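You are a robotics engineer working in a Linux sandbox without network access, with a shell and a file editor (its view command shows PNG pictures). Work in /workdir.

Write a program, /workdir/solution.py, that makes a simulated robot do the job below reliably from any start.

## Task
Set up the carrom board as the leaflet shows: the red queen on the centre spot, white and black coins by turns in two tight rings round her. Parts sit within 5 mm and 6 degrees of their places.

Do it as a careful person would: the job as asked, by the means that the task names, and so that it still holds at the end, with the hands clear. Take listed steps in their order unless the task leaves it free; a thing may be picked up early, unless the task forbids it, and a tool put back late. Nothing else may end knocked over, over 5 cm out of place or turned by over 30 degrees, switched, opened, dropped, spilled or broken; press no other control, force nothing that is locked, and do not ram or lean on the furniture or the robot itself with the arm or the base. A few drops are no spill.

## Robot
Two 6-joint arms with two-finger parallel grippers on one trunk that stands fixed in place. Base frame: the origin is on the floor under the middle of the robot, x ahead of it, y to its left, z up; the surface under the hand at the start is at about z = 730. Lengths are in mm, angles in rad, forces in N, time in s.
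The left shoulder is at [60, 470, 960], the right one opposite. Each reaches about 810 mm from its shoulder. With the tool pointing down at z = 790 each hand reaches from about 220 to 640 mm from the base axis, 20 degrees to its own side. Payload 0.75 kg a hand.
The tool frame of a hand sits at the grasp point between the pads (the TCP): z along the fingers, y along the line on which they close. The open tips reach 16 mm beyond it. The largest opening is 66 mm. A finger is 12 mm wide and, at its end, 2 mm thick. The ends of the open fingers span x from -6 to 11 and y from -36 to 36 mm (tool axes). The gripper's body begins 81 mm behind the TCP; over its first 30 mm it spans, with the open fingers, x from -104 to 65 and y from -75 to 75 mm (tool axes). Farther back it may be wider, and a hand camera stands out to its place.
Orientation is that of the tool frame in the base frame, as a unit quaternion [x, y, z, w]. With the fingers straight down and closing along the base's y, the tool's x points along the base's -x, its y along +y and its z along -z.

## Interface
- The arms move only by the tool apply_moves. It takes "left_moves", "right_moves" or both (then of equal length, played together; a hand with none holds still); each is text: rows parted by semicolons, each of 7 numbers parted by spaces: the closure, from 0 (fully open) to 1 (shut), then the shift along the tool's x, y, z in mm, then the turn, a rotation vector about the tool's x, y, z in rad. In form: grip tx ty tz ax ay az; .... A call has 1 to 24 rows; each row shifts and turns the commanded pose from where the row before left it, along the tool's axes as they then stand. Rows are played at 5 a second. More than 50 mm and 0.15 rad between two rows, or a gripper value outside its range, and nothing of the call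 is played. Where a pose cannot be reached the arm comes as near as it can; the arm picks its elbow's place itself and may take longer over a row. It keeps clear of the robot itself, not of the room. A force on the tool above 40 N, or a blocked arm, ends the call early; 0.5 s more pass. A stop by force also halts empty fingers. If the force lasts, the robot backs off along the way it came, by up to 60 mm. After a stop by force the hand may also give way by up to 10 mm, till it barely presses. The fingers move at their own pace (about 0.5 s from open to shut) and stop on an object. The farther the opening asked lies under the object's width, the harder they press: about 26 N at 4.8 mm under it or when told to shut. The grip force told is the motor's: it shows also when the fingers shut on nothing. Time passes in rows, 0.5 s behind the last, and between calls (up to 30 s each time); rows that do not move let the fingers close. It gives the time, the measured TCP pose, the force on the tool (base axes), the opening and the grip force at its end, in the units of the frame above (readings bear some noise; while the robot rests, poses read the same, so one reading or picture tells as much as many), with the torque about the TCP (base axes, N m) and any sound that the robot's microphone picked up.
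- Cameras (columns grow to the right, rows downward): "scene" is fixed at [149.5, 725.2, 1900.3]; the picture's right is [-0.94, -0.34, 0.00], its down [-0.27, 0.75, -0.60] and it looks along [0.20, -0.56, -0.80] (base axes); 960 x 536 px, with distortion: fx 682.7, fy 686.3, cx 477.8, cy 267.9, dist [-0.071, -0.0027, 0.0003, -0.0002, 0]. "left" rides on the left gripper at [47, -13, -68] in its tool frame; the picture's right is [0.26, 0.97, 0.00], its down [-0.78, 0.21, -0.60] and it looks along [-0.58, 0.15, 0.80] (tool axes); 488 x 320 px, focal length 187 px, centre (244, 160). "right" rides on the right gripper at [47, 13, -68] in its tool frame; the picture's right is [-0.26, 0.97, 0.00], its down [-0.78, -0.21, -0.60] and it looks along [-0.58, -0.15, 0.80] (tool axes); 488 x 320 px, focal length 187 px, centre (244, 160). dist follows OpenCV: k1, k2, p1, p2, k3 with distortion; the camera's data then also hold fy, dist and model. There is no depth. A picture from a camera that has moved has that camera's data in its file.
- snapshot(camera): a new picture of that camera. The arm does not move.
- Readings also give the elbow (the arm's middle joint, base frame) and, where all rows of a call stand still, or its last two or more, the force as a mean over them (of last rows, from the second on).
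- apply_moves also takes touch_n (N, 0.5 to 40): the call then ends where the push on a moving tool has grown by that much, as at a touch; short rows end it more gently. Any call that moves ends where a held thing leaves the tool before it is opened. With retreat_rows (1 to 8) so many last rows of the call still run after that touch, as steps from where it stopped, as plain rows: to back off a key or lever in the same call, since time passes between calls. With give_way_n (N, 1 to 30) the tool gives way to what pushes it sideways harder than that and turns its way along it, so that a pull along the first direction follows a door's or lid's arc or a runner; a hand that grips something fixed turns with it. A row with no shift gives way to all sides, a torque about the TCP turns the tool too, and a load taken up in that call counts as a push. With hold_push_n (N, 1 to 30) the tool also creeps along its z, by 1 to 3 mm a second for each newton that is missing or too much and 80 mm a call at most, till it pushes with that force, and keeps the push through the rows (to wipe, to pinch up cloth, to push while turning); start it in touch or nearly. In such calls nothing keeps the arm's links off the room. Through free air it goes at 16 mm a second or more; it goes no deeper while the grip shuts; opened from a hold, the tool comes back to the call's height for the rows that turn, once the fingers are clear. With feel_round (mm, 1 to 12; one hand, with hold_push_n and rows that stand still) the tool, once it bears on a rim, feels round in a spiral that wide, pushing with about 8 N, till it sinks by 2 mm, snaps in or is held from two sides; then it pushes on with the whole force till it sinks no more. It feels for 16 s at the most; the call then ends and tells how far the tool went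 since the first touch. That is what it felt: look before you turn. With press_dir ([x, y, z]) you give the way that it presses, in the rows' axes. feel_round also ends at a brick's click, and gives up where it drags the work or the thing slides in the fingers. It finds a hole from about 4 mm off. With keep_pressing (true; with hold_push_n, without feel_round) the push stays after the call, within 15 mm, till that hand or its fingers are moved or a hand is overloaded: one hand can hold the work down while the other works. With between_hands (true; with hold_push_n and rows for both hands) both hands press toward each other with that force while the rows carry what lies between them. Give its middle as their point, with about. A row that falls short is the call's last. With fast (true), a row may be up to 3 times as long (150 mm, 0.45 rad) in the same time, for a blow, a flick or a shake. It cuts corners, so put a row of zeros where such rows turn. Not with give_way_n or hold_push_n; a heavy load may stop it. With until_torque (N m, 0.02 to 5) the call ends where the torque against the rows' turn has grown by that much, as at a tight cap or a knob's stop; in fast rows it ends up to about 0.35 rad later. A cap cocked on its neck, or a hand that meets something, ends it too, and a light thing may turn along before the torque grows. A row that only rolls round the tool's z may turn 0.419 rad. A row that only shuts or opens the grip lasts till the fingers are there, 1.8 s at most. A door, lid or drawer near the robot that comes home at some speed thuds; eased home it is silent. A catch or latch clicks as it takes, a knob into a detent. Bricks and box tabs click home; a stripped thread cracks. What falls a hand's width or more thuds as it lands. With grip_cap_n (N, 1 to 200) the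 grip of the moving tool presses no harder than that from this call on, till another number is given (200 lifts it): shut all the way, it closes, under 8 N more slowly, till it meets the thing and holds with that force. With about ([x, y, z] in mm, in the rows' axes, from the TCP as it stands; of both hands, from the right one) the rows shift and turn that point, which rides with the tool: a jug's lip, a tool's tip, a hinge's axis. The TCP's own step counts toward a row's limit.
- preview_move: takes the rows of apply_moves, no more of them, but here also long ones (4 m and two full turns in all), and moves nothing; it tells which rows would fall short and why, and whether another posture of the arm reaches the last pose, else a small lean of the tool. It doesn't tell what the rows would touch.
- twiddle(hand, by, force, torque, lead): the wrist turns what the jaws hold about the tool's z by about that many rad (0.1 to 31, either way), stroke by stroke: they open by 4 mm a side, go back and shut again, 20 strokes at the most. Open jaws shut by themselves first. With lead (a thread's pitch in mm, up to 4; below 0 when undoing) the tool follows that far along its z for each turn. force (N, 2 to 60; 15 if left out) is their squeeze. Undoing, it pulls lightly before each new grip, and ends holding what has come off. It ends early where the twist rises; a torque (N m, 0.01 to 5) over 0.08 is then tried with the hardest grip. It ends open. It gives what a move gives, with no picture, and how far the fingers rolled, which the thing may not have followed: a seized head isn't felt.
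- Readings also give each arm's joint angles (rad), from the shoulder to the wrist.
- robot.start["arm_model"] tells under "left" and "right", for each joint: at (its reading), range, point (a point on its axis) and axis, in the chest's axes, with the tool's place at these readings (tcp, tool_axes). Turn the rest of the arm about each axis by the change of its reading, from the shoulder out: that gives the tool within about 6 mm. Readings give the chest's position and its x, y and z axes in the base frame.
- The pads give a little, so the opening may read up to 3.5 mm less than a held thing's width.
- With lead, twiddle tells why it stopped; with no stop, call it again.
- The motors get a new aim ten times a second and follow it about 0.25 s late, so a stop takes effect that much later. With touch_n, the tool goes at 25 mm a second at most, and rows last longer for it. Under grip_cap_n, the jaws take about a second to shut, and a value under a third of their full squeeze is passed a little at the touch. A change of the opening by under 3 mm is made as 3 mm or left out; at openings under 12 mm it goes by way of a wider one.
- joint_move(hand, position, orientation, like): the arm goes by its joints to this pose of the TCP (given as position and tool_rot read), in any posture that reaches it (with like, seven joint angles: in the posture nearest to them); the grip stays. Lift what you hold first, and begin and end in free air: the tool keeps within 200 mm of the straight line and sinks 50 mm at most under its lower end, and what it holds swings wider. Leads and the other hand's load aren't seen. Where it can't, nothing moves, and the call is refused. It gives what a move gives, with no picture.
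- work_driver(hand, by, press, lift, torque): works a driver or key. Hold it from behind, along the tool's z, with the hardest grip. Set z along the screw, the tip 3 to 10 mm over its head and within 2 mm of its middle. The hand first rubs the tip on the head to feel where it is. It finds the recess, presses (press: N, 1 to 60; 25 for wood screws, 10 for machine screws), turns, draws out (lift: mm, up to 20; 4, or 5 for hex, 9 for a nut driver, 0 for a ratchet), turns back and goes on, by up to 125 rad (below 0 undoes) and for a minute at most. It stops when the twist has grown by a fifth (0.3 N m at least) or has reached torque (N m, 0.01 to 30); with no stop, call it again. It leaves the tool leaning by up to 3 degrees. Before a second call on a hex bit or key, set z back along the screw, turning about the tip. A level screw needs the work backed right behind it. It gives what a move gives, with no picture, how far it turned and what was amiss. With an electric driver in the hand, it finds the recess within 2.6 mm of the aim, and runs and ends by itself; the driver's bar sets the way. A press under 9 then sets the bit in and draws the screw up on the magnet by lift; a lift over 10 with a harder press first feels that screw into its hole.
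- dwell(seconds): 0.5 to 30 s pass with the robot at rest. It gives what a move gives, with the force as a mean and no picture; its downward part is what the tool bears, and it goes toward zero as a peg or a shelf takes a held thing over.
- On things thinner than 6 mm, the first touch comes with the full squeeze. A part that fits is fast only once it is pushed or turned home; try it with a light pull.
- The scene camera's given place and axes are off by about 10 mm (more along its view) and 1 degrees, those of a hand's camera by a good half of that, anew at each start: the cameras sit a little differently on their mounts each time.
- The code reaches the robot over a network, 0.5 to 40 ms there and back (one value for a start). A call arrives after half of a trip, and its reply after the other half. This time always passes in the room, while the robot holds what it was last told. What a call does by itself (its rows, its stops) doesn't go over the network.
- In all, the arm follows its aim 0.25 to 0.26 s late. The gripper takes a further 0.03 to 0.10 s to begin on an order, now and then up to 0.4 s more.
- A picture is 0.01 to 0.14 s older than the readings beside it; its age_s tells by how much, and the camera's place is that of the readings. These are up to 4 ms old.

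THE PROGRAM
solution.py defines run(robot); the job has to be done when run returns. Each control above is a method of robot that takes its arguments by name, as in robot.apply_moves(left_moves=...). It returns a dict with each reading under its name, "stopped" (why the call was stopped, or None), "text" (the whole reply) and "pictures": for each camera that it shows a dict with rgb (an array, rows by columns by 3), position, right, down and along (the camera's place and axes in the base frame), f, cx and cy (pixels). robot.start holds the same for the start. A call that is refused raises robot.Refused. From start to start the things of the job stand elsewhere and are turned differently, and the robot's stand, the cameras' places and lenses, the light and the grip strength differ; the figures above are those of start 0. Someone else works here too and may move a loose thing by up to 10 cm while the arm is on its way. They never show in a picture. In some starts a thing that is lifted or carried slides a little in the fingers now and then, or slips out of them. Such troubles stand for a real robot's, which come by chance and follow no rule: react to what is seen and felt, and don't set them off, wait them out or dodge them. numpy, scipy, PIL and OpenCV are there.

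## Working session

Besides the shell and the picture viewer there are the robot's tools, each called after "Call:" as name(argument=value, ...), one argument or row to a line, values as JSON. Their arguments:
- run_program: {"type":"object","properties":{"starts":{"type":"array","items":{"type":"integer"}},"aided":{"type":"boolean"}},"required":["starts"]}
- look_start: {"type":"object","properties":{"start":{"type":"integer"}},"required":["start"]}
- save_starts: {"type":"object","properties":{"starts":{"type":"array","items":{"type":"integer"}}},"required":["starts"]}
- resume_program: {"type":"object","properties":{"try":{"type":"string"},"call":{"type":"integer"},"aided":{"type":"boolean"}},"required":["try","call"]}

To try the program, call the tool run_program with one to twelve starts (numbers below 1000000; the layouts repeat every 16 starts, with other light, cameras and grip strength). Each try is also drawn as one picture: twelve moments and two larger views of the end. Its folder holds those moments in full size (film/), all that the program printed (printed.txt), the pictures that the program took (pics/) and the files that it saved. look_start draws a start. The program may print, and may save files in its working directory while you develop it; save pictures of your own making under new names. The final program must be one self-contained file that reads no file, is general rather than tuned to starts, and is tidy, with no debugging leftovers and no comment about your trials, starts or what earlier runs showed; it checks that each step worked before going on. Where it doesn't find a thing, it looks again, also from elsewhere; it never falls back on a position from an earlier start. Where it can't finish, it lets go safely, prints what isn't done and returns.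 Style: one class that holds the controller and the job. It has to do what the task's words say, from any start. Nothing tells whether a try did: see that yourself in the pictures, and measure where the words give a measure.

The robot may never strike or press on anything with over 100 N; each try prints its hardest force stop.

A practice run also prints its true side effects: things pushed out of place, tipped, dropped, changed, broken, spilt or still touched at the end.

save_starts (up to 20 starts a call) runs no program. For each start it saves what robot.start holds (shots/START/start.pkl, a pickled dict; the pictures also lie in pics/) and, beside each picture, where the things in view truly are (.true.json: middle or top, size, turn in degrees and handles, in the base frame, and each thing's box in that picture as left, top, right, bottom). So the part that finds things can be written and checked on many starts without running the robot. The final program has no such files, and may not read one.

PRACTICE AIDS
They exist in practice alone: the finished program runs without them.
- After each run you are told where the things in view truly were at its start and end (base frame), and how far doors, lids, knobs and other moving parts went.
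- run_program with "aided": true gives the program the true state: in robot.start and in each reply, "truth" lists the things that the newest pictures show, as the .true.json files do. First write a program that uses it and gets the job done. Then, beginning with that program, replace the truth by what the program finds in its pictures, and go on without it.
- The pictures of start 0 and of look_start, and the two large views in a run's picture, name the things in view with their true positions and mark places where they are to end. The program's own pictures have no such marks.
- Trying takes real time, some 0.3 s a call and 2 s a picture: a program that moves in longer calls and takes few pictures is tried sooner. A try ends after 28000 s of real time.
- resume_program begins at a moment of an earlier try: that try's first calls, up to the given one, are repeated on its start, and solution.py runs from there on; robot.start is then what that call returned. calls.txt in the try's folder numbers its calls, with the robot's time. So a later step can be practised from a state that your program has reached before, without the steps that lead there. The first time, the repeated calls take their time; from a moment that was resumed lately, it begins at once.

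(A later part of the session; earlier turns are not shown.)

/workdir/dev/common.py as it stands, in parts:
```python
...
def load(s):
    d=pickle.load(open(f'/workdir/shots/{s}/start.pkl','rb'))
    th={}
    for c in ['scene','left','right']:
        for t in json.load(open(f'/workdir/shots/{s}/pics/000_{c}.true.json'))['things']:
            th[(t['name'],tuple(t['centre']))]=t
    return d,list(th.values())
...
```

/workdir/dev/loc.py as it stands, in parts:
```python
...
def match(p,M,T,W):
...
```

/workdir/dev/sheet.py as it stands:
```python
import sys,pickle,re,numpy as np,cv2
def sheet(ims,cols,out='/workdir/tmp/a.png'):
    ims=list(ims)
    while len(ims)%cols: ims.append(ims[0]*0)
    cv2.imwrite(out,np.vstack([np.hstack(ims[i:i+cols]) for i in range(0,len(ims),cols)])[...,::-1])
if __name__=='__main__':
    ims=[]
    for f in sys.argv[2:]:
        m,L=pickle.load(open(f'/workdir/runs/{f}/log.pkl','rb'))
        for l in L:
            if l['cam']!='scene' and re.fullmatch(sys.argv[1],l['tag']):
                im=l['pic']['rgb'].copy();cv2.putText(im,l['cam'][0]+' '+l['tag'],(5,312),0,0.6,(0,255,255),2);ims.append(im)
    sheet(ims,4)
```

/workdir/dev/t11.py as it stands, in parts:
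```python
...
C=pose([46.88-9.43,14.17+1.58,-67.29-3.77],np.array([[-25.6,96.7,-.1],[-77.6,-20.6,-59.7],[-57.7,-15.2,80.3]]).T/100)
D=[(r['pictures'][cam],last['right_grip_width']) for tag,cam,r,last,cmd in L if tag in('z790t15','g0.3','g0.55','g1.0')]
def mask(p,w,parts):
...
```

```bash
mkdir -p /workdir/src && cd /workdir/src && cat > p1.py <<'EOF'
"""Set up a carrom board: the queen in the centre, two rings of coins round her.

All places are in the board's frame (mm): the origin on the centre spot, x away
from the robot, z up.  The hand cameras find their pose from the marks printed
on the board, which corrects the joint readings.  The right hand lays every
coin; the left hand sets those within its reach down on the board for it.
"""
from types import SimpleNamespace

import cv2
import numpy as np
from scipy.spatial.transform import Rotation

HANDS = ("left", "right")
SIDE = {"left": -1, "right": 1}
JOINTS = [0, 1, 3, 4, 5, 6]          # the third of the seven readings is no joint
FULL_OPEN = 66.0
HEEL = np.array([-6.2, 0.0, 17.0])   # lowest edge of the leaning fingers, tool axes

RADIUS, THICKNESS = 15.0, 8.0        # of a coin
PITCH = 30.9                         # between neighbours in the pattern
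FRAME_INNER, FRAME_OUTER, FRAME_TOP = 220.0, 250.0, 18.0
TRAY_FLOOR = -4.0
POCKETS = np.array([(x, y) for x in (-198, 198) for y in (-198, 198)], float)
RED_DOTS = np.array([(0, 0)] + [(sx * x, sy * y) for x, y in ((154, 124), (124, 154))
                                for sx in (-1, 1) for sy in (-1, 1)], float)
BLACK_LINE, RED_LINE, RED_EDGE = range(3)

# Rows of the estimated state: per arm the joint offsets, the camera's shift on
# its mount and the joints' play in the present pose; then the robot's base.
OFFSET, MOUNT, PLAY = ({"left": k, "right": k + 3} for k in range(3))
BASE = 6
ARM_SIGMA = [[0.02, 0.025, 0.03, 0.04, 0.04, 0.04], [0.012] * 3 + [7.0] * 3,
             [0.0007, 0.001, 0.001, 0.0015, 0.0015, 0.0015]]
BASE_SIGMA = [1e-5, 1e-5, 0.5, 300.0, 300.0, 3.0]


def turn(vector):
    return cv2.Rodrigues(np.asarray(vector, float))[0]


def rotation_vector(matrix):
    return Rotation.from_matrix(matrix).as_rotvec()


def pose(position, rotation):
    result = np.eye(4)
    result[:3, :3], result[:3, 3] = rotation, position
    return result


def shifted(frame, step):
    """The frame, turned by step[:3] and shifted by step[3:]."""
    return pose(frame[:3, 3] + step[3:], turn(step[:3]) @ frame[:3, :3])


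def step_between(start, end):
    return np.r_[rotation_vector(end[:3, :3] @ start[:3, :3].T), end[:3, 3] - start[:3, 3]]


def transform(frame, points):
    return np.asarray(points, float) @ frame[:3, :3].T + frame[:3, 3]


def heading(angle):
    """Level unit vectors."""
    return np.stack([np.cos(angle), np.sin(angle), np.zeros_like(angle, float)], -1)


def at_height(xy, z):
    xy = np.asarray(xy, float)[..., :2]
    return np.concatenate([xy, np.full(xy.shape[:-1] + (1,), z)], -1)


def distance(a, b):
    """Level distance."""
    return np.linalg.norm(np.asarray(a)[..., :2] - np.asarray(b)[..., :2], axis=-1)


def project(view, camera, points):
    local = (np.asarray(points, float) - camera[:3, 3]) @ camera[:3, :3]
    return view.focal * local[..., :2] / np.maximum(local[..., 2:], 1.0) + view.centre


def on_plane(view, pixels, z):
    rays = at_height((pixels - view.centre) / view.focal, 1.0) @ view.camera[:3, :3].T
    return view.camera[:3, 3] + rays * (z - view.camera[2, 3]) / np.minimum(rays[..., 2:], -1e-3)


def sample(image, pixels):
    pixels = np.asarray(pixels, np.float32)
    return cv2.remap(image, pixels.reshape(-1, pixels.shape[-2], 2), None,
                     cv2.INTER_LINEAR).reshape(pixels.shape[:-1] + image.shape[2:])


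def robust_fit(residuals, x, information, scale, noise):
    """Gauss-Newton against a zero-mean prior, blind to residuals well over scale."""
    for _ in range(4):
        errors = residuals(x)
        jacobian = np.stack([residuals(x + d) - errors for d in 1e-4 * np.eye(len(x))], 1) / 1e-4
        weights = (noise * (1 + (errors / scale) ** 2)) ** -2
        total = jacobian.T @ (weights[:, None] * jacobian) + information
        x = x - np.linalg.solve(total, jacobian.T @ (weights * errors) + information @ x)
    return x, total, residuals(x)


def board_marks():
    """Points on the printed marks, each with its outward normal and its kind."""
    marks = []

    def circle(centre, radius, kind, count):
        normals = heading((np.arange(count) + 0.5) * 2 * np.pi / count)
        marks.append((at_height(centre, 0) + radius * normals, normals, np.full(count, kind)))

    def line(start, end, angle, count):
        marks.append((at_height(np.linspace(start, end, count), 0),
                      heading(np.full(count, angle)), np.full(count, BLACK_LINE)))

    circle((0, 0), 81.35, BLACK_LINE, 180)
    circle((0, 0), 77.0, RED_LINE, 120)
    for dot in RED_DOTS[1:]:
        circle(dot, 8.45, RED_EDGE, 14)
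    for k in range(4):
        angle = k * np.pi / 2
        quarter = turn([0, 0, angle])[:2, :2]
        for x in (142, 166):
            line(quarter @ (x, -106), quarter @ (x, 106), angle, 44)
        line(quarter @ (112, 112), quarter @ (160, 160), angle - np.pi / 4, 16)
        circle(quarter @ (93.9, 93.9), 16.65, BLACK_LINE, 24)
    return [np.concatenate(part) for part in zip(*marks)]


class Unfinished(Exception):
    """The job cannot go on."""


class Carrom:
    """Controller and job."""

    def __init__(self, robot):
        self.robot = robot
        self.reading = robot.start
        self.model = robot.start["arm_model"]
        self.chest = np.array(robot.start["chest position"], float)
        self.marks, self.mark_normals, self.mark_kinds = board_marks()
        self.state = np.zeros((7, 6))
        self.covariance = np.diag(np.ravel(ARM_SIGMA * 2 + [BASE_SIGMA]) ** 2)
        self.state[BASE, 3:] = -550.0, 100.0, -740.0
        self.nominal_mount = {}
        for hand in HANDS:
            picture = robot.start["pictures"][hand]
            axes = np.transpose([picture["right"], picture["down"], picture["along"]])
            camera = pose(picture["position"], Rotation.from_matrix(axes).as_matrix())
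            self.nominal_mount[hand] = np.linalg.inv(self.forward(hand, self.joints(hand))) @ camera
        self.coins = []
        self.aim = {hand: self.joints(hand) for hand in HANDS}
        self.way = {hand: np.ones(6) for hand in HANDS}
        self.extra_lag = {hand: np.zeros((2, 6)) for hand in HANDS}
        self.command = dict.fromkeys(HANDS)
        self.opening = dict.fromkeys(HANDS, FULL_OPEN)
        self.held = dict.fromkeys(HANDS)

    # ---- Where the hands truly are

    def joints(self, hand):
        return np.array(self.reading[hand + "_joint angles"], float)[JOINTS]

    def true_joints(self, hand):
        return self.joints(hand) + self.state[OFFSET[hand]] + self.state[PLAY[hand]]

    def width(self, hand):
        return self.reading[hand + "_grip_width"]

    def forward(self, hand, angles):
        """The tool's pose in the base frame at these joint angles."""
        model = self.model[hand]
        frame = pose(self.chest, np.eye(3))
        for angle, joint in zip(angles, JOINTS):
            point = np.array(model["point"][joint])
            rotation = turn(np.array(model["axis"][joint]) * (angle - model["at"][joint]))
            frame = frame @ pose(point - rotation @ point, rotation)
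        return frame @ pose(model["tcp"], np.transpose(model["tool_axes"]))

    def base(self):
        return shifted(np.eye(4), self.state[BASE])

    def tool(self, hand, angles=None):
        return self.base() @ self.forward(hand, self.true_joints(hand) if angles is None else angles)

    def heel(self, hand, angles=None):
        return transform(self.tool(hand, angles), HEEL)

    def mount(self, hand):
        return shifted(self.nominal_mount[hand], self.state[MOUNT[hand]])

    def camera(self, hand):
        return self.tool(hand) @ self.mount(hand)

    def loosen(self, row, sigma):
        """Forget how well one row of the state is known."""
        rows = slice(6 * row, 6 * row + 6)
        self.covariance[rows] = self.covariance[:, rows] = 0
        self.covariance[rows, rows] = np.diag(np.square(sigma))

    def fuse(self, view, predict, match, reaches, least):
        """Kalman update from points of known place that are found in a picture.

        predict() is the camera's pose by the state; match(camera, reach) gives
        the points, their pixels and the directions along which these hold.
        The update is made only if at least so many of them agree.
        """
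        prior, state = predict(), self.state
        columns = []
        for nudge in 1e-4 * np.eye(state.size):
            self.state = state + nudge.reshape(state.shape)
            columns.append(step_between(prior, predict()) / 1e-4)
        self.state = state
        jacobian = np.transpose(columns)
        spread = jacobian @ self.covariance @ jacobian.T
        information, step = np.linalg.inv(spread), np.zeros(6)
        for reach in reaches:
            points, pixels, normals = match(shifted(prior, step), reach)
            if len(points) < least:
                return False
            scale = max(0.4, reach / 4)
            step, total, errors = robust_fit(
                lambda x: ((project(view, shifted(prior, x), points) - pixels) * normals).sum(1),
                step, information, scale, 2 * scale)
        if (np.abs(errors) < 1.75 * scale).sum() < max(least, len(errors) / 2):
            return False
        gain = self.covariance @ jacobian.T @ information
        for _ in range(3):
            missing = step_between(predict(), shifted(prior, step))
            self.state = self.state + (gain @ missing).reshape(state.shape)
        self.covariance = self.covariance - gain @ (spread - np.linalg.inv(total)) @ gain.T
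        self.covariance = (self.covariance + self.covariance.T) / 2
        return True

EOF
cat > p2.py <<'EOF'
    # ---- Seeing the board and the fingers

    def picture(self, hand):
        """A new picture, as maps of the features that marks and coins show in."""
        shot = self.robot.snapshot(camera=hand)["pictures"][hand]
        image = cv2.GaussianBlur(np.float32(shot["rgb"]), (0, 0), 0.7) + 4
        red, green, blue = cv2.split(image)
        ground = cv2.morphologyEx(image, cv2.MORPH_CLOSE, np.ones((7, 7), np.uint8))
        wood = cv2.erode(np.uint8((ground[..., 0] > 55) & (ground[..., 1] > 0.6 * ground[..., 0])), None)
        ink = (1 - image / ground) * wood[..., None]
        redness = (red - green) / (red + green + 20)
        view = SimpleNamespace(
            hand=hand, image=image, focal=shot["f"], centre=np.array([shot["cx"], shot["cy"]]),
            camera=self.camera(hand), on_board=False, redness=redness,
            black_ink=ink[..., 0], red_ink=1.5 * np.maximum(ink[..., 1] - ink[..., 0], 0),
            likeness={"white": np.log(blue + 10), "red": 1.5 * redness,
                      "black": -0.6 * np.log(np.maximum(red - blue, 0) + 0.15 * red + 12)})
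        view.clear = self.clear_of_fingers(view)
        return view

    def clear_of_fingers(self, view):
        """Mask of the pixels that the hand's own fingers do not hide."""
        hulls = ([(-6, 5.5, 1, 16.5), (-14, 14, 22, -30), (-20, 12, 34, -62)],
                 [(-14, 18, 30, -38), (-14, 20, 40, -62)])
        mask = np.ones(view.image.shape[:2], np.uint8)
        for side in (-1, 1):
            for hull in hulls:
                corners = [(x, side * (self.width(view.hand) / 2 + y), z)
                           for back, front, thick, z in hull for x in (back, front) for y in (0, thick)]
                pixels = np.clip(project(view, self.mount(view.hand), corners), -3000, 3000)
                cv2.fillConvexPoly(mask, cv2.convexHull(np.int32(pixels.round())), 0)
        mask[[0, -1]] = mask[:, [0, -1]] = 0
        return np.float32(cv2.erode(mask, np.ones((5, 5), np.uint8)))

    @staticmethod
    def cross_sections(view, camera, points, normals, reach):
        """Short rows of pixels across a level curve: the pixels, their normals, the rows."""
        pixels = project(view, camera, points)
        along = project(view, camera, points + 0.3 * np.cross((0, 0, 1), normals)) - pixels
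        across = along[:, ::-1] * (-1, 1) / (np.linalg.norm(along, axis=1, keepdims=True) + 1e-9)
        offsets = np.arange(-reach - 1, reach + 1.01, 0.5)
        return across, pixels[:, None] + offsets[:, None] * across[:, None]

    @staticmethod
    def peaks(rows, values, least):
        """The best peak of each row, the middle being favoured: its pixel and whether it counts."""
        count = values.shape[1]
        favour = np.exp(-0.5 * np.linspace(-1, 1, count) ** 2)
        inner = values[:, 1:-1]
        is_peak = (inner >= values[:, :-2]) & (inner >= values[:, 2:])
        best = np.argmax(inner * is_peak * favour[1:-1], 1) + 1
        row = np.arange(len(values))
        before, top, after = (values[row, best + k] for k in (-1, 0, 1))
        fraction = np.clip(0.5 * (before - after) / np.minimum(before - 2 * top + after, -1e-6), -1, 1)
        pixels = rows[row, best] + fraction[:, None] * (rows[:, 1] - rows[:, 0])
        return pixels, is_peak[row, best - 1] & (top > least)

    def match_marks(self, view, camera, reach):
        seen = sample(view.clear, project(view, camera, self.marks)) > 0.5
        for coin in self.coins:
            seen &= distance(self.marks, coin.at) > RADIUS + 4
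        if not seen.any():
            return [], [], []
        points, kinds = self.marks[seen], self.mark_kinds[seen]
        across, rows = self.cross_sections(view, camera, points, self.mark_normals[seen], reach)
        normal = across[:, None]

        def smooth(image, shift=0.0):
            return sum(sample(image, rows + shift * normal + k * normal[..., ::-1] * (1, -1))
                       for k in (-1, 0, 1)) / 3

        edge = (smooth(view.redness, -1) - smooth(view.redness, 1)) * (smooth(view.redness, -2.5) > 0.3)
        values = np.choose(kinds[:, None], [smooth(view.black_ink), smooth(view.red_ink), edge])
        pixels, found = self.peaks(rows, values, 0.07)
        return points[found], pixels[found], across[found]

    def track_board(self, view, reaches=(5, 3, 2), least=40):
        view.on_board = self.fuse(view, lambda: self.camera(view.hand),
                                  lambda camera, reach: self.match_marks(view, camera, reach), reaches, least)
        view.camera = self.camera(view.hand)
        return view.on_board

    def look(self, hand):
        view = self.picture(hand)
        self.track_board(view)
        return view

    def fuse_points(self, view, predict, points, pixels, reaches, least):
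        found = np.repeat(points, 2, 0), np.repeat(pixels, 2, 0), np.tile(np.eye(2), (len(points), 1))
        return self.fuse(view, predict, lambda camera, reach: found, reaches, 2 * least)

    def find_board(self, view, least):
        """Find the board anywhere in a picture: roughly by its red dots, then by all marks."""
        _, _, boxes, pixels = cv2.connectedComponentsWithStats(np.uint8(view.redness * view.clear > 0.3))
        pixels = pixels[1:][boxes[1:, cv2.CC_STAT_AREA] >= 10]
        blobs = on_plane(view, pixels, 0.0)[:, :2]
        best, pairs = 0.0, None
        for yaw in np.linspace(-0.6, 0.6, 25):
            dots = RED_DOTS @ turn([0, 0, yaw])[:2, :2].T
            for shift in (blobs[:, None] - dots).reshape(-1, 2):
                gaps = distance((dots + shift)[:, None], blobs)
                score = np.exp(-0.5 * (gaps.min(1) / 12) ** 2).sum() - np.hypot(*shift) / 400 - abs(yaw)
                if score > best:
                    near = gaps.min(1) < 22
                    best, pairs = score, (at_height(RED_DOTS[near], 0), pixels[gaps.argmin(1)[near]])
        if pairs is None or len(pairs[0]) < least:
            return False
        saved = self.state, self.covariance.copy()
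        if (self.fuse_points(view, lambda: self.camera(view.hand), *pairs, (400, 60, 16, 10), least)
                and self.track_board(view, (10, 6, 4, 2, 2), 90)):
            return True
        self.state, self.covariance = saved
        return False

    def fingertip(self, view, side):
        """The front corner of one fingertip against the board: its place on the tool and its pixel."""
        corner = np.array([5.0, side * self.width(view.hand) / 2, 16.0])
        origin = project(view, self.mount(view.hand), corner) - (45, 40)
        grid = origin + np.stack(np.meshgrid(*[np.arange(0, 90, 0.25)] * 2), -1)
        patch = sample(view.image[..., 0], grid)
        _, dark = cv2.threshold(np.uint8(np.minimum(patch, 160)), 0, 1, cv2.THRESH_BINARY_INV | cv2.THRESH_OTSU)
        dark = cv2.morphologyEx(dark, cv2.MORPH_OPEN, cv2.getStructuringElement(cv2.MORPH_ELLIPSE, (11, 11)))
        labels = cv2.connectedComponents(dark)[1]
        border = labels[:, 0 if side < 0 else -1]
        if not border.any():
            return None
        finger = np.uint8(labels == np.bincount(border[border > 0]).argmax())
        outline = max(cv2.findContours(finger, cv2.RETR_EXTERNAL, cv2.CHAIN_APPROX_NONE)[0], key=len)[:, 0]
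        outline = origin + np.roll(outline, -np.argmax(outline @ (-0.6 * side, -0.8)), 0) / 4
        if len(outline) < 200:
            return None
        normals, levels = [], []
        for edge in (outline[12:48], outline[-48:-12]):
            normal = np.linalg.svd(edge - edge.mean(0))[2][1]
            rows = edge[:, None] + np.arange(-3, 3.01, 0.5)[:, None] * normal
            slope = np.abs(sample(view.image[..., 0], rows + normal / 2) - sample(view.image[..., 0], rows - normal / 2))
            edge = self.peaks(rows, slope, 0)[0]
            normals.append(np.linalg.svd(edge - edge.mean(0))[2][1])
            levels.append(normals[-1] @ edge.mean(0))
        if abs(np.linalg.det(normals)) < 0.3:
            return None
        return corner, np.linalg.solve(normals, levels)

    def fit_mount(self, view, tips):
        points, pixels = map(np.array, zip(*tips))
        return self.fuse_points(view, lambda: self.mount(view.hand), points, pixels, (200, 20, 8, 4, 2.4), 4)

    # ---- Seeing coins

    @staticmethod
    def coin_outline(kind, at, eye):
        """Points of the coin's outline as seen from eye: a white one shows only its top's rim."""
        normals = heading(np.arange(60) * np.pi / 30)
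        if kind == "white":
            return at + 14.5 * normals + (0, 0, 7.3), normals
        rounding = 1.5
        rim = at + (RADIUS - rounding) * normals
        slant = ((eye - rim) * normals).sum(1) / (eye[2] - at[2] - THICKNESS / 2)
        bulge = (normals - slant[:, None] * (0, 0, 1)) / np.hypot(1, slant)[:, None]
        return rim + rounding * bulge + np.where(slant > 0, rounding, THICKNESS - rounding)[:, None] * (0, 0, 1), normals

    def fit_coin(self, view, kind, guess, height_sigma=0.3, slack=3.0):
        """The coin of this kind within about slack of guess (its underside's middle), or None."""
        eye, likeness = view.camera[:3, 3], view.likeness[kind]
        information, shift = np.diag([10.0, 10.0, height_sigma]) ** 2, np.zeros(3)
        information = np.linalg.inv(information)
        for reach in (max(3, slack * view.focal / np.linalg.norm(eye - guess)), 3, 2):
            points, normals = self.coin_outline(kind, guess + shift, eye)
            across, rows = self.cross_sections(view, view.camera, points, normals, reach)
            clear = sample(view.clear, rows) > 0.5
            drop = sample(likeness, rows - across[:, None]) - sample(likeness, rows + across[:, None])
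            pixels, found = self.peaks(rows, drop * clear, 0.06)
            visible = clear[:, clear.shape[1] // 2]
            found &= visible
            if found.sum() < 15:
                return None
            points, pixels, across = points[found] - shift, pixels[found], across[found]
            scale = max(0.6, reach / 3)
            shift, _, errors = robust_fit(
                lambda x: ((project(view, view.camera, points + x) - pixels) * across).sum(1),
                shift, information, scale, 1.5 * scale)
        agree = (np.abs(errors) < 1).sum()
        at = guess + shift
        if agree < max(15, 0.5 * visible.sum()) or self.colour(view, at) != kind:
            return None
        return SimpleNamespace(kind=kind, at=at, support=agree / len(visible))

    def colour(self, view, at):
        """The kind of coin that the colours at this place speak for."""
        spokes = heading(np.arange(24) * np.pi / 12)

        def colours(radii, z):
            pixels = project(view, view.camera, at + np.vstack([r * spokes for r in radii]) + (0, 0, z))
            return sample(view.image, pixels)[sample(view.clear, pixels) > 0.5]

        inside = colours((3, 6, 9, 12), THICKNESS)
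        if len(inside) < 20:
            return None
        red, green, blue = np.median(inside, 0)
        if red > 1.8 * green and red > 50:
            return "red"
        around = colours((22, 30, 45, 70, 100), 0)
        around = around[(around[:, 0] > 50) & (around[:, 0] < 1.7 * around[:, 1]) & (around[:, 0] > 1.25 * around[:, 2])]
        if len(around) < 8:
            return None
        if red < 0.55 * np.median(around[:, 0]) and red - blue < 0.3 * np.median(around[:, 0] - around[:, 2]):
            return "black"
        if red > 0.5 * np.median(around[:, 0]) and blue / red > 1.1 * np.percentile(around[:, 2] / around[:, 0], 30):
            return "white"
        return None

    @staticmethod
    def floor_level(xy):
        """The height that a coin is likely to lie at."""
        out = np.abs(xy[:2]).max()
        return 0.0 if out < FRAME_INNER else FRAME_TOP if out < FRAME_OUTER else TRAY_FLOOR

    def find_coins(self, view, middle, span):
        """All coins that the picture shows within span of middle."""
        steps = np.arange(-span - 20, span + 21.0)
        grid = at_height(np.stack(np.meshgrid(steps, steps), -1) + middle[:2], self.floor_level(middle) + 6)
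        pixels = project(view, view.camera, grid)
        clear = cv2.erode(sample(view.clear, pixels), None)
        dx, dy = np.meshgrid(*[np.arange(-19.0, 20)] * 2)
        radius = np.hypot(dx, dy) + 1e-6
        ring = np.exp(-0.5 * ((radius - RADIUS) / 1.2) ** 2)
        ring /= ring.sum()
        visible = cv2.filter2D(clear, -1, ring)
        coins = []
        for kind, likeness in view.likeness.items():
            gy, gx = np.gradient(cv2.GaussianBlur(sample(likeness, pixels), (0, 0), 0.8))
            weight = clear / (np.hypot(gx, gy) + 0.03)
            score = -(cv2.filter2D(gx * weight, -1, ring * dx / radius)
                      + cv2.filter2D(gy * weight, -1, ring * dy / radius)) / np.maximum(visible, 0.6)
            for top in grid[(score > 0.2) & (score == cv2.dilate(score, np.ones((15, 15))))]:
                level = self.floor_level(top)
                guess = at_height(on_plane(view, project(view, view.camera, top), level + 6), level)
                if distance(guess, POCKETS).min() < 14 or guess[0] > FRAME_OUTER:
                    continue
                coin = self.fit_coin(view, kind, guess, 0.3 if level == 0 else 4.0)
                if coin and distance(coin.at, middle) < span:
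                    coins.append(coin)
        coins.sort(key=lambda coin: -coin.support)
        return [coin for k, coin in enumerate(coins)
                if all(distance(coin.at, other.at) > 22 for other in coins[:k])]

EOF
cat > t1.py <<'EOF'
import sys,pickle,time
sys.path.insert(0,'../dev')
exec(open('p1.py').read()+open('p2.py').read())
from sheet import sheet
np.set_printoptions(precision=2,suppress=True,linewidth=180)
class R: pass
def draw(c,v,coins):
    im=np.clip(v.image-4,0,255).astype(np.uint8).copy()
    if v.on_board:
        for u in project(v,v.camera,c.marks):
            if 0<=u[0]<487 and 0<=u[1]<319: im[int(round(u[1])),int(round(u[0]))]=(0,255,0)
    for k in coins:
        for u in project(v,v.camera,c.coin_outline(k.kind,k.at,v.camera[:3,3])[0]):
            if 0<=u[0]<487 and 0<=u[1]<319: im[int(round(u[1])),int(round(u[0]))]={'white':(0,0,255),'black':(255,255,0),'red':(0,255,255)}[k.kind]
    cv2.drawContours(im,cv2.findContours(np.uint8(v.clear),cv2.RETR_LIST,1)[0],-1,(255,0,255),1)
    return im
ims=[]
for s in (6,1):
    m,L=pickle.load(open(f'../runs/005_start{s}/log.pkl','rb'))
    r=R();r.start=pickle.load(open(f'../shots/{s}/start.pkl','rb'));c=Carrom(r)
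    def get(h,tag):
        l=[l for l in L if l['cam']==h and l['tag']==tag][0]
        c.reading=l['last'];r.snapshot=lambda camera:{'pictures':{camera:l['pic']}}
        c.state[PLAY[h]]=0;c.loosen(PLAY[h],ARM_SIGMA[2])
        return c.picture(h)
    r.snapshot=lambda camera:r.start
    for h in ('right','left'):
        tips=[]
        for tag in('cal66','cal44','cal24'):
            v=get(h,tag);tips+=[t for t in(c.fingertip(v,-1),c.fingertip(v,1)) if t]
        print(s,h,len(tips),c.fit_mount(v,tips),c.state[MOUNT[h]],np.array([project(v,c.mount(h),p)-u for p,u in tips]).ravel())
        v=get(h,'relay860');t=time.time();print('find',c.find_board(v,2),time.time()-t,c.state[BASE],c.state[OFFSET[h]]*57.3)
        for tag in('cal66','park','tray900','tray850','tray800','tray775'):
            v=get(h,tag);t=time.time();ok=c.track_board(v);t1=time.time()
            coins=c.find_coins(v,c.heel(h),220)
            print(tag,ok,'%.2f %.2f'%(t1-t,time.time()-t1),len(coins),' '.join('%s%.0f,%.0f,%.1f(%.1f)'%(k.kind[0],*k.at,k.support) for k in sorted(coins,key=lambda k:k.at[0])))
            if tag in('tray900','tray800','tray775','park'):ims.append(draw(c,v,coins))
    b=[t for t in r.start['truth'] if 'board' in t['name']] if 'truth' in r.start else None
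sheet(ims,4)
EOF
python3 t1.py
```

```text
6 right 6 False [0. 0. 0. 0. 0. 0.] [15.68 19.48 12.9  24.13 15.74 19.63 14.18 23.65 15.05 19.75 14.58 22.93]
find True 0.05508232116699219 [   0.      0.     -0.07 -580.7   100.79 -739.94] [0.01 0.25 0.48 1.37 1.06 0.37]
cal66 True 0.02 0.20 0 
park False 0.01 0.35 0 
tray900 False 0.01 0.29 1 b-7,-409,-4.4(0.3)
tray850 False 0.01 0.29 2 b-163,-370,-4.3(0.3) b-59,-415,-6.3(0.6)
tray800 False 0.01 0.24 3 b-208,-381,-5.6(0.4) b-66,-358,-11.5(0.7) b-59,-415,-8.3(0.7)
tray775 False 0.01 0.20 4 b-206,-381,-4.9(0.3) b-104,-423,-10.9(0.6) b-66,-359,-8.0(0.5) b-58,-415,-7.5(0.7)
6 left 6 False [-0. -0. -0. -0. -0. -0.] [-15.71   1.11 -17.    -0.25 -15.78   1.65 -16.34   0.1  -16.69   2.95 -17.12  -0.14]
find False 0.022860050201416016 [   0.     -0.     -0.05 -584.51   92.72 -740.59] [-0. -0. -0. -0. -0. -0.]
cal66 False 0.01 0.20 0 
park False 0.01 0.45 6 w-180,300,-2.1(1.0) w-176,363,-4.0(1.0) w-129,302,-3.5(1.0) w-123,361,-3.4(1.0) w-75,299,-3.8(0.4) w-75,358,-3.6(0.9)
tray900 False 0.01 0.37 9 w-176,370,-3.4(1.0) w-130,310,-5.7(0.7) w-124,367,-6.0(1.0) w-76,306,-6.4(1.0) w-75,364,-6.4(0.7) w-28,306,-8.4(1.0) w-23,365,-10.7(1.0) r26,362,-10.9(0.8) w26,300,-7.8(0.7)
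tray850 False 0.01 0.32 8 w-176,373,-5.0(1.0) w-122,370,-5.4(1.0) w-74,308,-5.7(1.0) w-73,367,-5.7(0.6) w-26,308,-8.1(1.0) w-21,368,-11.8(1.0) r27,365,-10.2(0.6) w28,303,-4.7(0.4)
tray800 False 0.01 0.22 5 w-176,375,-5.3(1.0) w-122,372,-5.9(0.9) w-73,310,-6.1(1.0) w-24,310,-10.0(1.0) w-20,371,-12.0(1.0)
tray775 False 0.01 0.19 5 w-176,376,-4.7(0.8) w-122,374,-6.6(1.0) w-72,311,-5.6(1.0) w-23,311,-9.5(0.9) w-18,373,-11.6(1.0)
1 right 6 False [0. 0. 0. 0. 0. 0.] [13.   16.03 14.55 17.34 13.38 16.33 14.41 17.56 12.35 14.47 14.9  17.78]
find True 0.061196088790893555 [  -0.     -0.     -0.01 -535.09  103.87 -739.89] [-0.    0.16  0.39 -1.76  0.88 -0.46]
cal66 True 0.02 0.19 0 
park True 0.02 0.37 4 b-208,-395,-5.5(0.5) b-201,-338,-5.7(0.6) b-154,-338,-5.8(0.6) b-105,-344,-6.4(0.6)
tray900 True 0.02 0.36 7 w-272,-372,-3.6(0.5) b-209,-397,-6.2(0.6) b-155,-399,-6.2(0.6) b-108,-403,-8.9(0.7) b-60,-404,-7.7(0.6) b-56,-348,-6.4(0.5) b-9,-409,-5.9(0.5)
tray850 True 0.01 0.31 5 b-210,-397,-6.8(0.5) b-156,-399,-6.6(0.5) b-108,-403,-15.3(1.0) b-58,-404,-8.1(0.6) b-57,-349,-4.7(0.5)
tray800 False 0.01 0.20 6 b-218,-396,-15.2(0.9) b-157,-399,-9.6(0.6) w-133,-283,-4.6(0.5) b-109,-402,-15.5(1.0) b-58,-403,-14.4(0.8) b-57,-350,-4.1(0.6)
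tray775 False 0.01 0.19 6 b-219,-395,-14.3(0.9) b-162,-397,-15.9(1.0) b-109,-401,-15.3(1.0) b-105,-346,-4.1(0.5) b-58,-402,-10.7(0.6) b-56,-351,-1.6(0.4)
1 left 6 True [ 0.   -0.    0.   -4.76 -1.16 -2.26] [-0.29  2.84 -0.06 -0.4   0.08  2.12  0.02  0.06  0.2   2.94 -0.05  0.53]
find True 0.04845905303955078 [  -0.     -0.     -0.   -536.12   99.23 -739.6 ] [-0.84  0.47 -0.3   1.77  0.88  1.97]
cal66 True 0.02 0.19 1 w-265,237,-4.0(0.4)
park True 0.02 0.31 7 w-199,429,-4.4(1.0) w-157,365,-4.6(1.0) w-147,422,-4.1(1.0) w-105,357,-4.5(1.0) w-99,415,-4.7(1.0) w-58,352,-6.7(1.0) w-48,411,-3.1(1.0)
tray900 True 0.01 0.31 10 w-208,367,-5.5(0.8) w-199,428,-6.0(1.0) w-157,364,-4.9(1.0) w-147,421,-6.0(1.0) w-105,356,-5.6(1.0) w-99,414,-4.5(0.4) w-58,352,-6.4(1.0) w-48,410,-5.6(1.0) w-6,343,-4.5(0.5) r3,403,-11.2(0.9)
tray850 True 0.01 0.29 9 w-207,367,-4.8(0.4) w-199,428,-6.7(1.0) w-157,364,-7.0(0.8) w-148,421,-7.9(1.0) w-105,356,-6.7(1.0) w-99,414,-4.4(0.5) w-58,352,-5.6(0.9) w-48,409,-6.1(1.0) r1,403,-9.7(0.7)
tray800 False 0.01 0.20 6 w-201,428,-9.0(1.0) w-148,421,-9.1(1.0) w-105,355,-6.8(0.8) w-99,413,-6.0(0.5) w-57,350,-11.0(0.9) w-48,409,-7.0(0.8)
tray775 False 0.01 0.16 6 w-203,429,-10.7(0.9) w-149,422,-10.2(1.0) w-105,356,-7.5(0.6) w-99,414,-6.4(0.4) w-57,351,-8.1(0.5) w-50,408,-4.2(0.7)
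```

View /workdir/tmp/a.png

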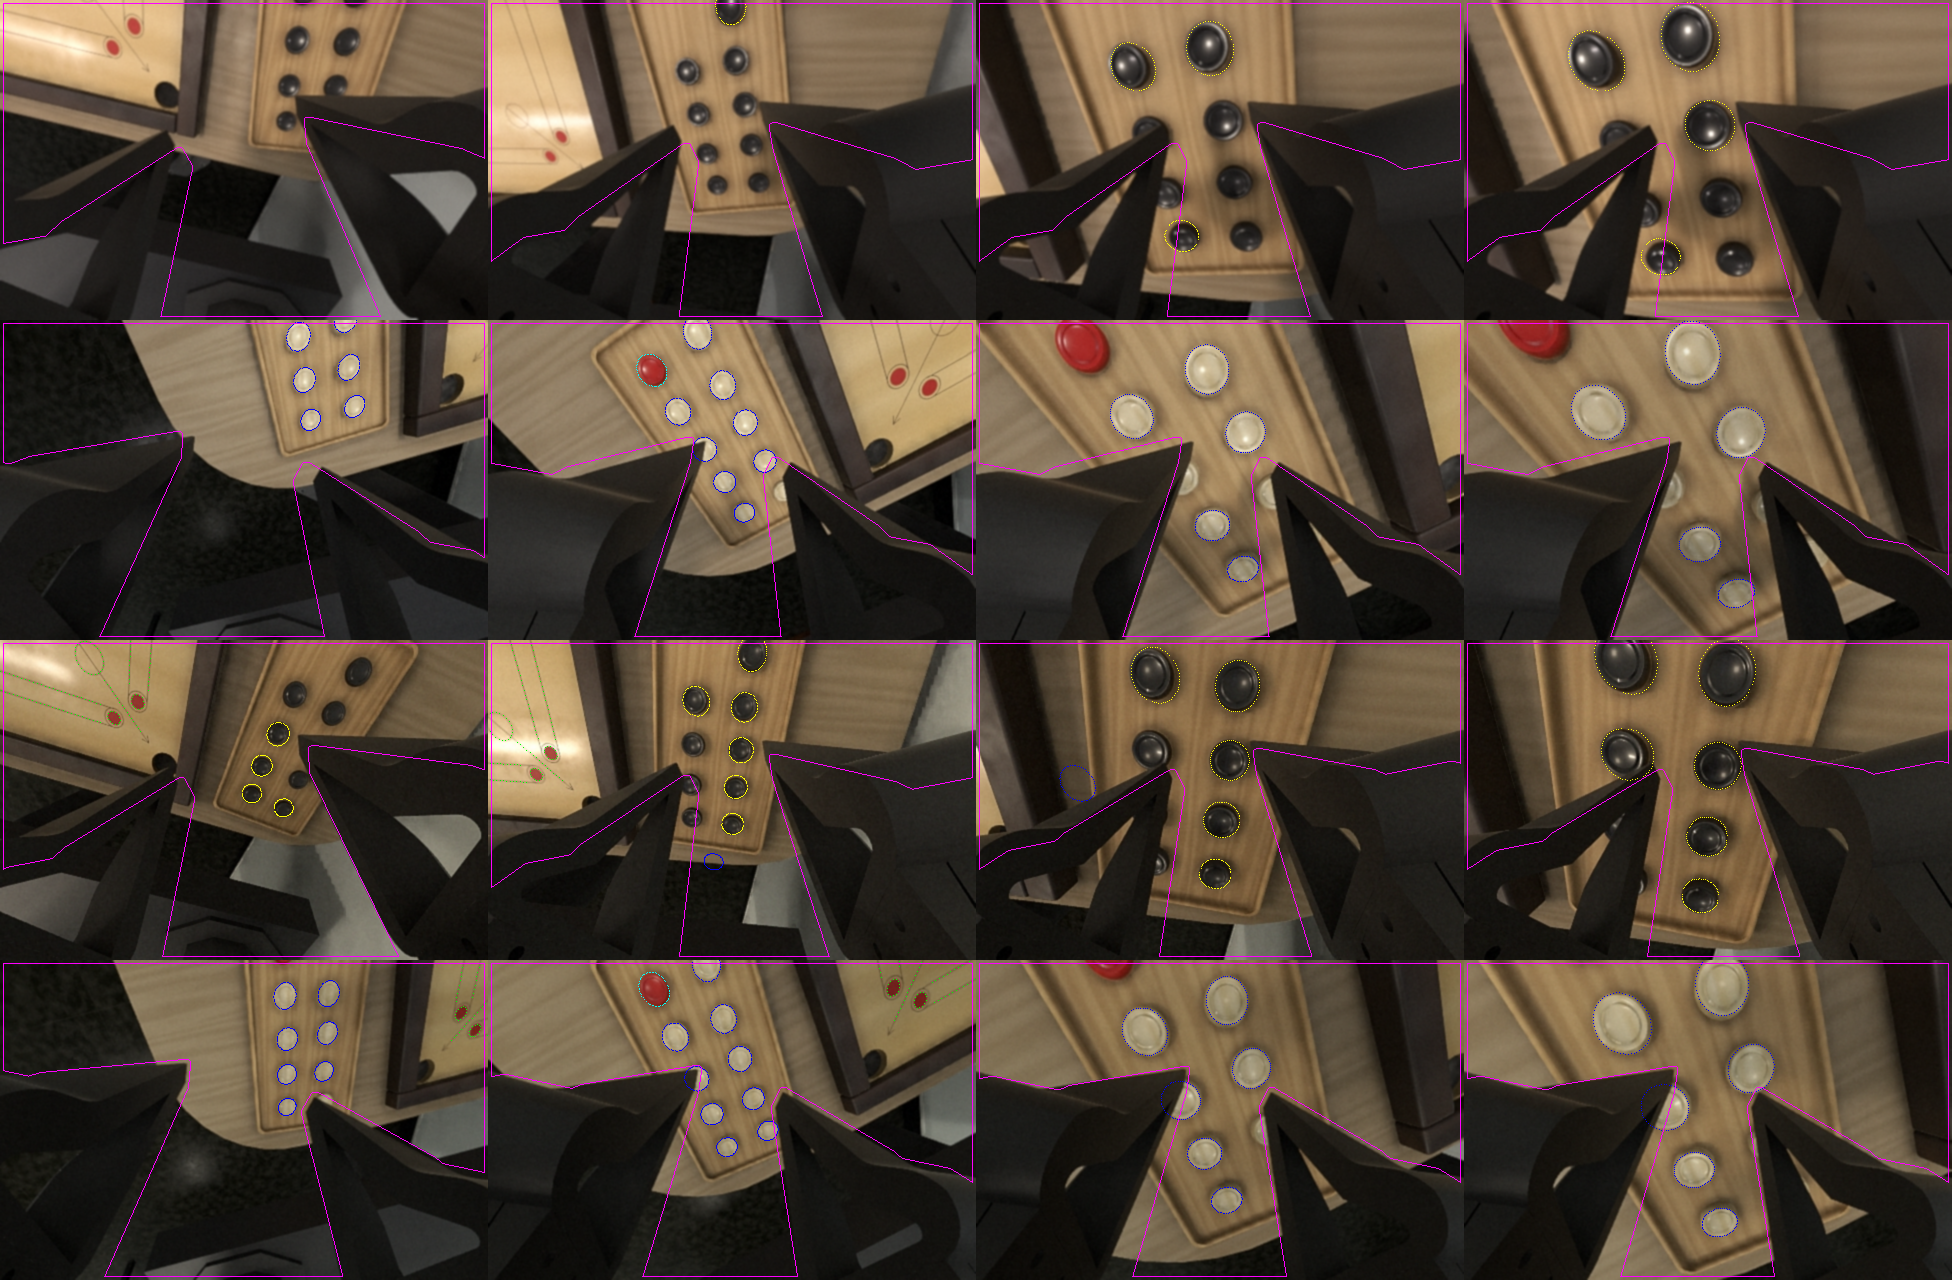

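```bash
cd /workdir/src && sed -i 's/step, information, scale, 2 \* scale)/step, information, scale, min(2 * scale, 2.0))/' p1.py && cat >> t1.py <<'EOF'
EOF
python3 - <<'EOF'
import re
s=open('t1.py').read()
s=s.replace("            if tag in('tray900','tray800','tray775','park'):ims.append(draw(c,v,coins))","            if tag in('tray900','tray800','tray775','park'):ims.append(draw(c,v,coins))\n            if tag=='tray775': keep.append((v,coins))")
s=s.replace("ims=[]\n","ims=[];keep=[]\n")
s+="""
Z=[]
for v,coins in keep:
    k=min(coins,key=lambda k:np.linalg.norm(project(v,v.camera,k.at)-(244,100)))
    u=project(v,v.camera,k.at+[0,0,4]).round().astype(int);sl=(slice(max(0,u[1]-40),max(0,u[1]-40)+80),slice(u[0]-40,u[0]+40))
    up=lambda a:cv2.resize(a,None,fx=5,fy=5,interpolation=cv2.INTER_CUBIC)
    g=lambda a:np.dstack([cv2.normalize(up(a[sl]),None,0,255,cv2.NORM_MINMAX).astype(np.uint8)]*3)
    im=v.image
    Z+=[np.clip(255*(up(im[sl]).clip(0,255)/255)**0.7,0,255).astype(np.uint8),g(v.likeness[k.kind]),g(im[...,0]-im[...,2]),g(im[...,2]/im[...,0])]
sheet(Z,4,'/workdir/tmp/b.png')
"""
open('t1.py','w').write(s)
EOF
python3 t1.py | cut -c1-260
```

```text
6 right 6 True [ -0.    -0.    -0.   -10.7    4.39  -3.3 ] [-0.15  0.32 -0.36  1.93  0.26  0.02  0.4   2.02 -0.1  -0.29  0.37  1.79]
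find True 0.04540538787841797 [   0.      0.     -0.06 -582.07  110.86 -739.92] [-0.12  0.22  0.39  1.4   0.97  0.6 ]
cal66 True 0.02 0.17 1 w-94,95,0.1(0.6)
park False 0.01 0.28 4 w-265,-192,-3.9(0.4) b-221,-202,15.2(0.9) b-219,-369,-4.7(0.4) b-166,-414,-4.8(0.4)
tray900 False 0.01 0.25 1 b-22,-401,-5.0(0.4)
tray850 False 0.01 0.22 2 b-131,-358,-5.1(0.4) b-75,-409,-5.4(0.5)
tray800 False 0.01 0.18 3 b-178,-364,-5.6(0.4) b-82,-352,-11.0(0.7) b-74,-409,-7.9(0.7)
tray775 False 0.01 0.16 4 b-228,-377,-9.5(0.5) b-120,-417,-10.0(0.7) b-81,-352,-10.0(0.6) b-74,-409,-7.1(0.7)
6 left 6 True [ 0.   -0.   -0.   -3.2  -7.29  1.86] [-0.04  0.16 -0.06 -0.13  0.14  0.9   0.43  0.06 -0.55  2.37 -0.52 -0.33]
find True 0.041596412658691406 [   0.     -0.     -0.03 -587.02   92.85 -741.04] [ 1.18  0.5  -0.43 -2.72  1.53  3.25]
cal66 True 0.02 0.15 0 
park False 0.01 0.40 5 w-170,327,-8.9(1.0) w-169,389,-8.6(1.0) w-120,331,-9.8(1.0) w-117,389,-8.0(1.0) w-69,388,-7.5(0.9)
tray900 False 0.01 0.32 11 w-189,268,-4.0(0.3) b-186,200,-0.0(0.8) w-173,385,-7.5(1.0) w-124,328,-9.8(1.0) w-121,385,-8.6(1.0) w-72,384,-4.4(0.5) w-71,326,-9.7(1.0) w-23,329,-10.4(1.0) w-21,388,-10.7(1.0) r26,387,-6.8(0.6) w31,326,-8.2(0.7)
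tray850 False 0.01 0.25 11 b-185,201,-0.0(0.6) w-177,269,-4.1(0.3) w-175,386,-10.2(1.0) w-124,327,-8.7(0.7) w-122,386,-9.0(1.0) w-72,384,-5.1(0.4) w-71,326,-10.3(1.0) w-23,329,-10.9(1.0) w-20,388,-12.1(1.0) w30,326,-5.0(0.4) r31,389,-14.5(1.0)
tray800 False 0.01 0.18 6 w-177,387,-11.0(1.0) w-123,386,-10.4(0.9) w-72,326,-11.3(1.0) w-23,328,-13.3(1.0) w-21,389,-12.4(1.0) r28,387,-9.6(0.5)
tray775 False 0.01 0.15 5 w-178,387,-11.3(0.9) w-124,387,-11.3(1.0) w-72,326,-11.2(1.0) w-23,328,-13.1(0.9) w-21,389,-12.5(1.0)
1 right 6 True [-0.   -0.   -0.   -7.9   4.75 -4.92] [-0.08  0.01 -0.05 -0.38  0.08  0.05  0.1   0.14 -1.16 -2.05  0.85  0.63]
find True 0.05115199089050293 [  -0.     -0.     -0.01 -537.11  112.01 -740.02] [ 0.    0.32  0.42 -1.65  0.59 -0.31]
cal66 True 0.02 0.16 0 
park False 0.01 0.32 7 w-234,-232,17.8(0.3) b-219,-392,-5.6(0.5) b-211,-335,-5.8(0.6) b-164,-394,-5.0(0.4) b-164,-334,-5.8(0.6) b-112,-339,-6.1(0.6) b-66,-342,-6.3(0.5)
tray900 False 0.01 0.30 9 w-283,-368,-3.8(0.5) w-273,-318,-4.4(0.4) b-220,-393,-6.2(0.6) b-167,-334,-4.8(0.5) b-166,-395,-6.2(0.5) b-117,-399,-7.1(0.6) b-70,-400,-6.5(0.6) b-68,-345,-5.7(0.5) b-21,-406,-5.9(0.5)
tray850 False 0.01 0.25 5 b-214,-335,-5.0(0.4) b-165,-343,-4.3(0.4) b-119,-400,-12.1(0.7) b-73,-401,-8.2(0.5) b-69,-347,-5.0(0.5)
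tray800 False 0.01 0.18 5 b-224,-394,-9.4(0.5) b-168,-396,-8.8(0.5) b-120,-400,-14.3(0.9) b-70,-402,-14.7(0.8) b-68,-349,-4.4(0.6)
tray775 False 0.01 0.17 6 b-231,-393,-14.6(0.9) b-174,-395,-16.1(1.0) b-121,-400,-15.1(0.8) b-116,-345,-4.7(0.5) b-70,-401,-9.9(0.5) b-68,-349,-2.6(0.4)
1 left 6 True [ 0.   -0.    0.   -4.77 -1.15 -2.27] [-0.29  2.8  -0.06 -0.44  0.08  2.08  0.02  0.02  0.2   2.9  -0.05  0.48]
find True 0.042197465896606445 [  -0.     -0.     -0.   -532.9   102.47 -740.36] [-0.34  0.54 -0.52  1.78  0.92  2.3 ]
cal66 True 0.02 0.17 1 w-265,237,-4.0(0.4)
park True 0.01 0.29 7 w-199,428,-4.5(1.0) w-157,365,-4.6(1.0) w-147,422,-4.1(1.0) w-105,357,-4.5(1.0) w-100,415,-4.8(1.0) w-58,352,-6.7(1.0) w-49,411,-3.4(1.0)
tray900 True 0.01 0.30 10 w-208,367,-5.7(0.8) w-199,427,-6.2(1.0) w-157,364,-5.2(1.0) w-148,421,-6.2(1.0) w-105,356,-5.8(1.0) w-100,413,-4.5(0.4) w-58,352,-6.5(1.0) w-49,410,-5.8(1.0) w-7,343,-4.5(0.5) r2,403,-11.6(0.9)
tray850 True 0.01 0.27 9 w-207,367,-4.8(0.4) w-199,428,-6.9(1.0) w-158,364,-7.2(0.8) w-148,421,-8.1(1.0) w-105,356,-6.8(1.0) w-99,413,-4.6(0.5) w-58,352,-5.7(0.9) w-49,409,-6.2(1.0) r1,403,-10.3(0.7)
tray800 False 0.01 0.19 6 w-201,428,-9.4(1.0) w-148,421,-9.4(1.0) w-105,355,-6.9(0.8) w-99,413,-6.1(0.5) w-57,350,-11.1(0.9) w-49,409,-6.9(0.8)
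tray775 False 0.01 0.15 6 w-203,429,-10.9(0.9) w-149,422,-10.4(1.0) w-105,356,-7.6(0.6) w-100,414,-6.4(0.4) w-58,351,-7.5(0.5) w-50,408,-4.4(0.7)
```

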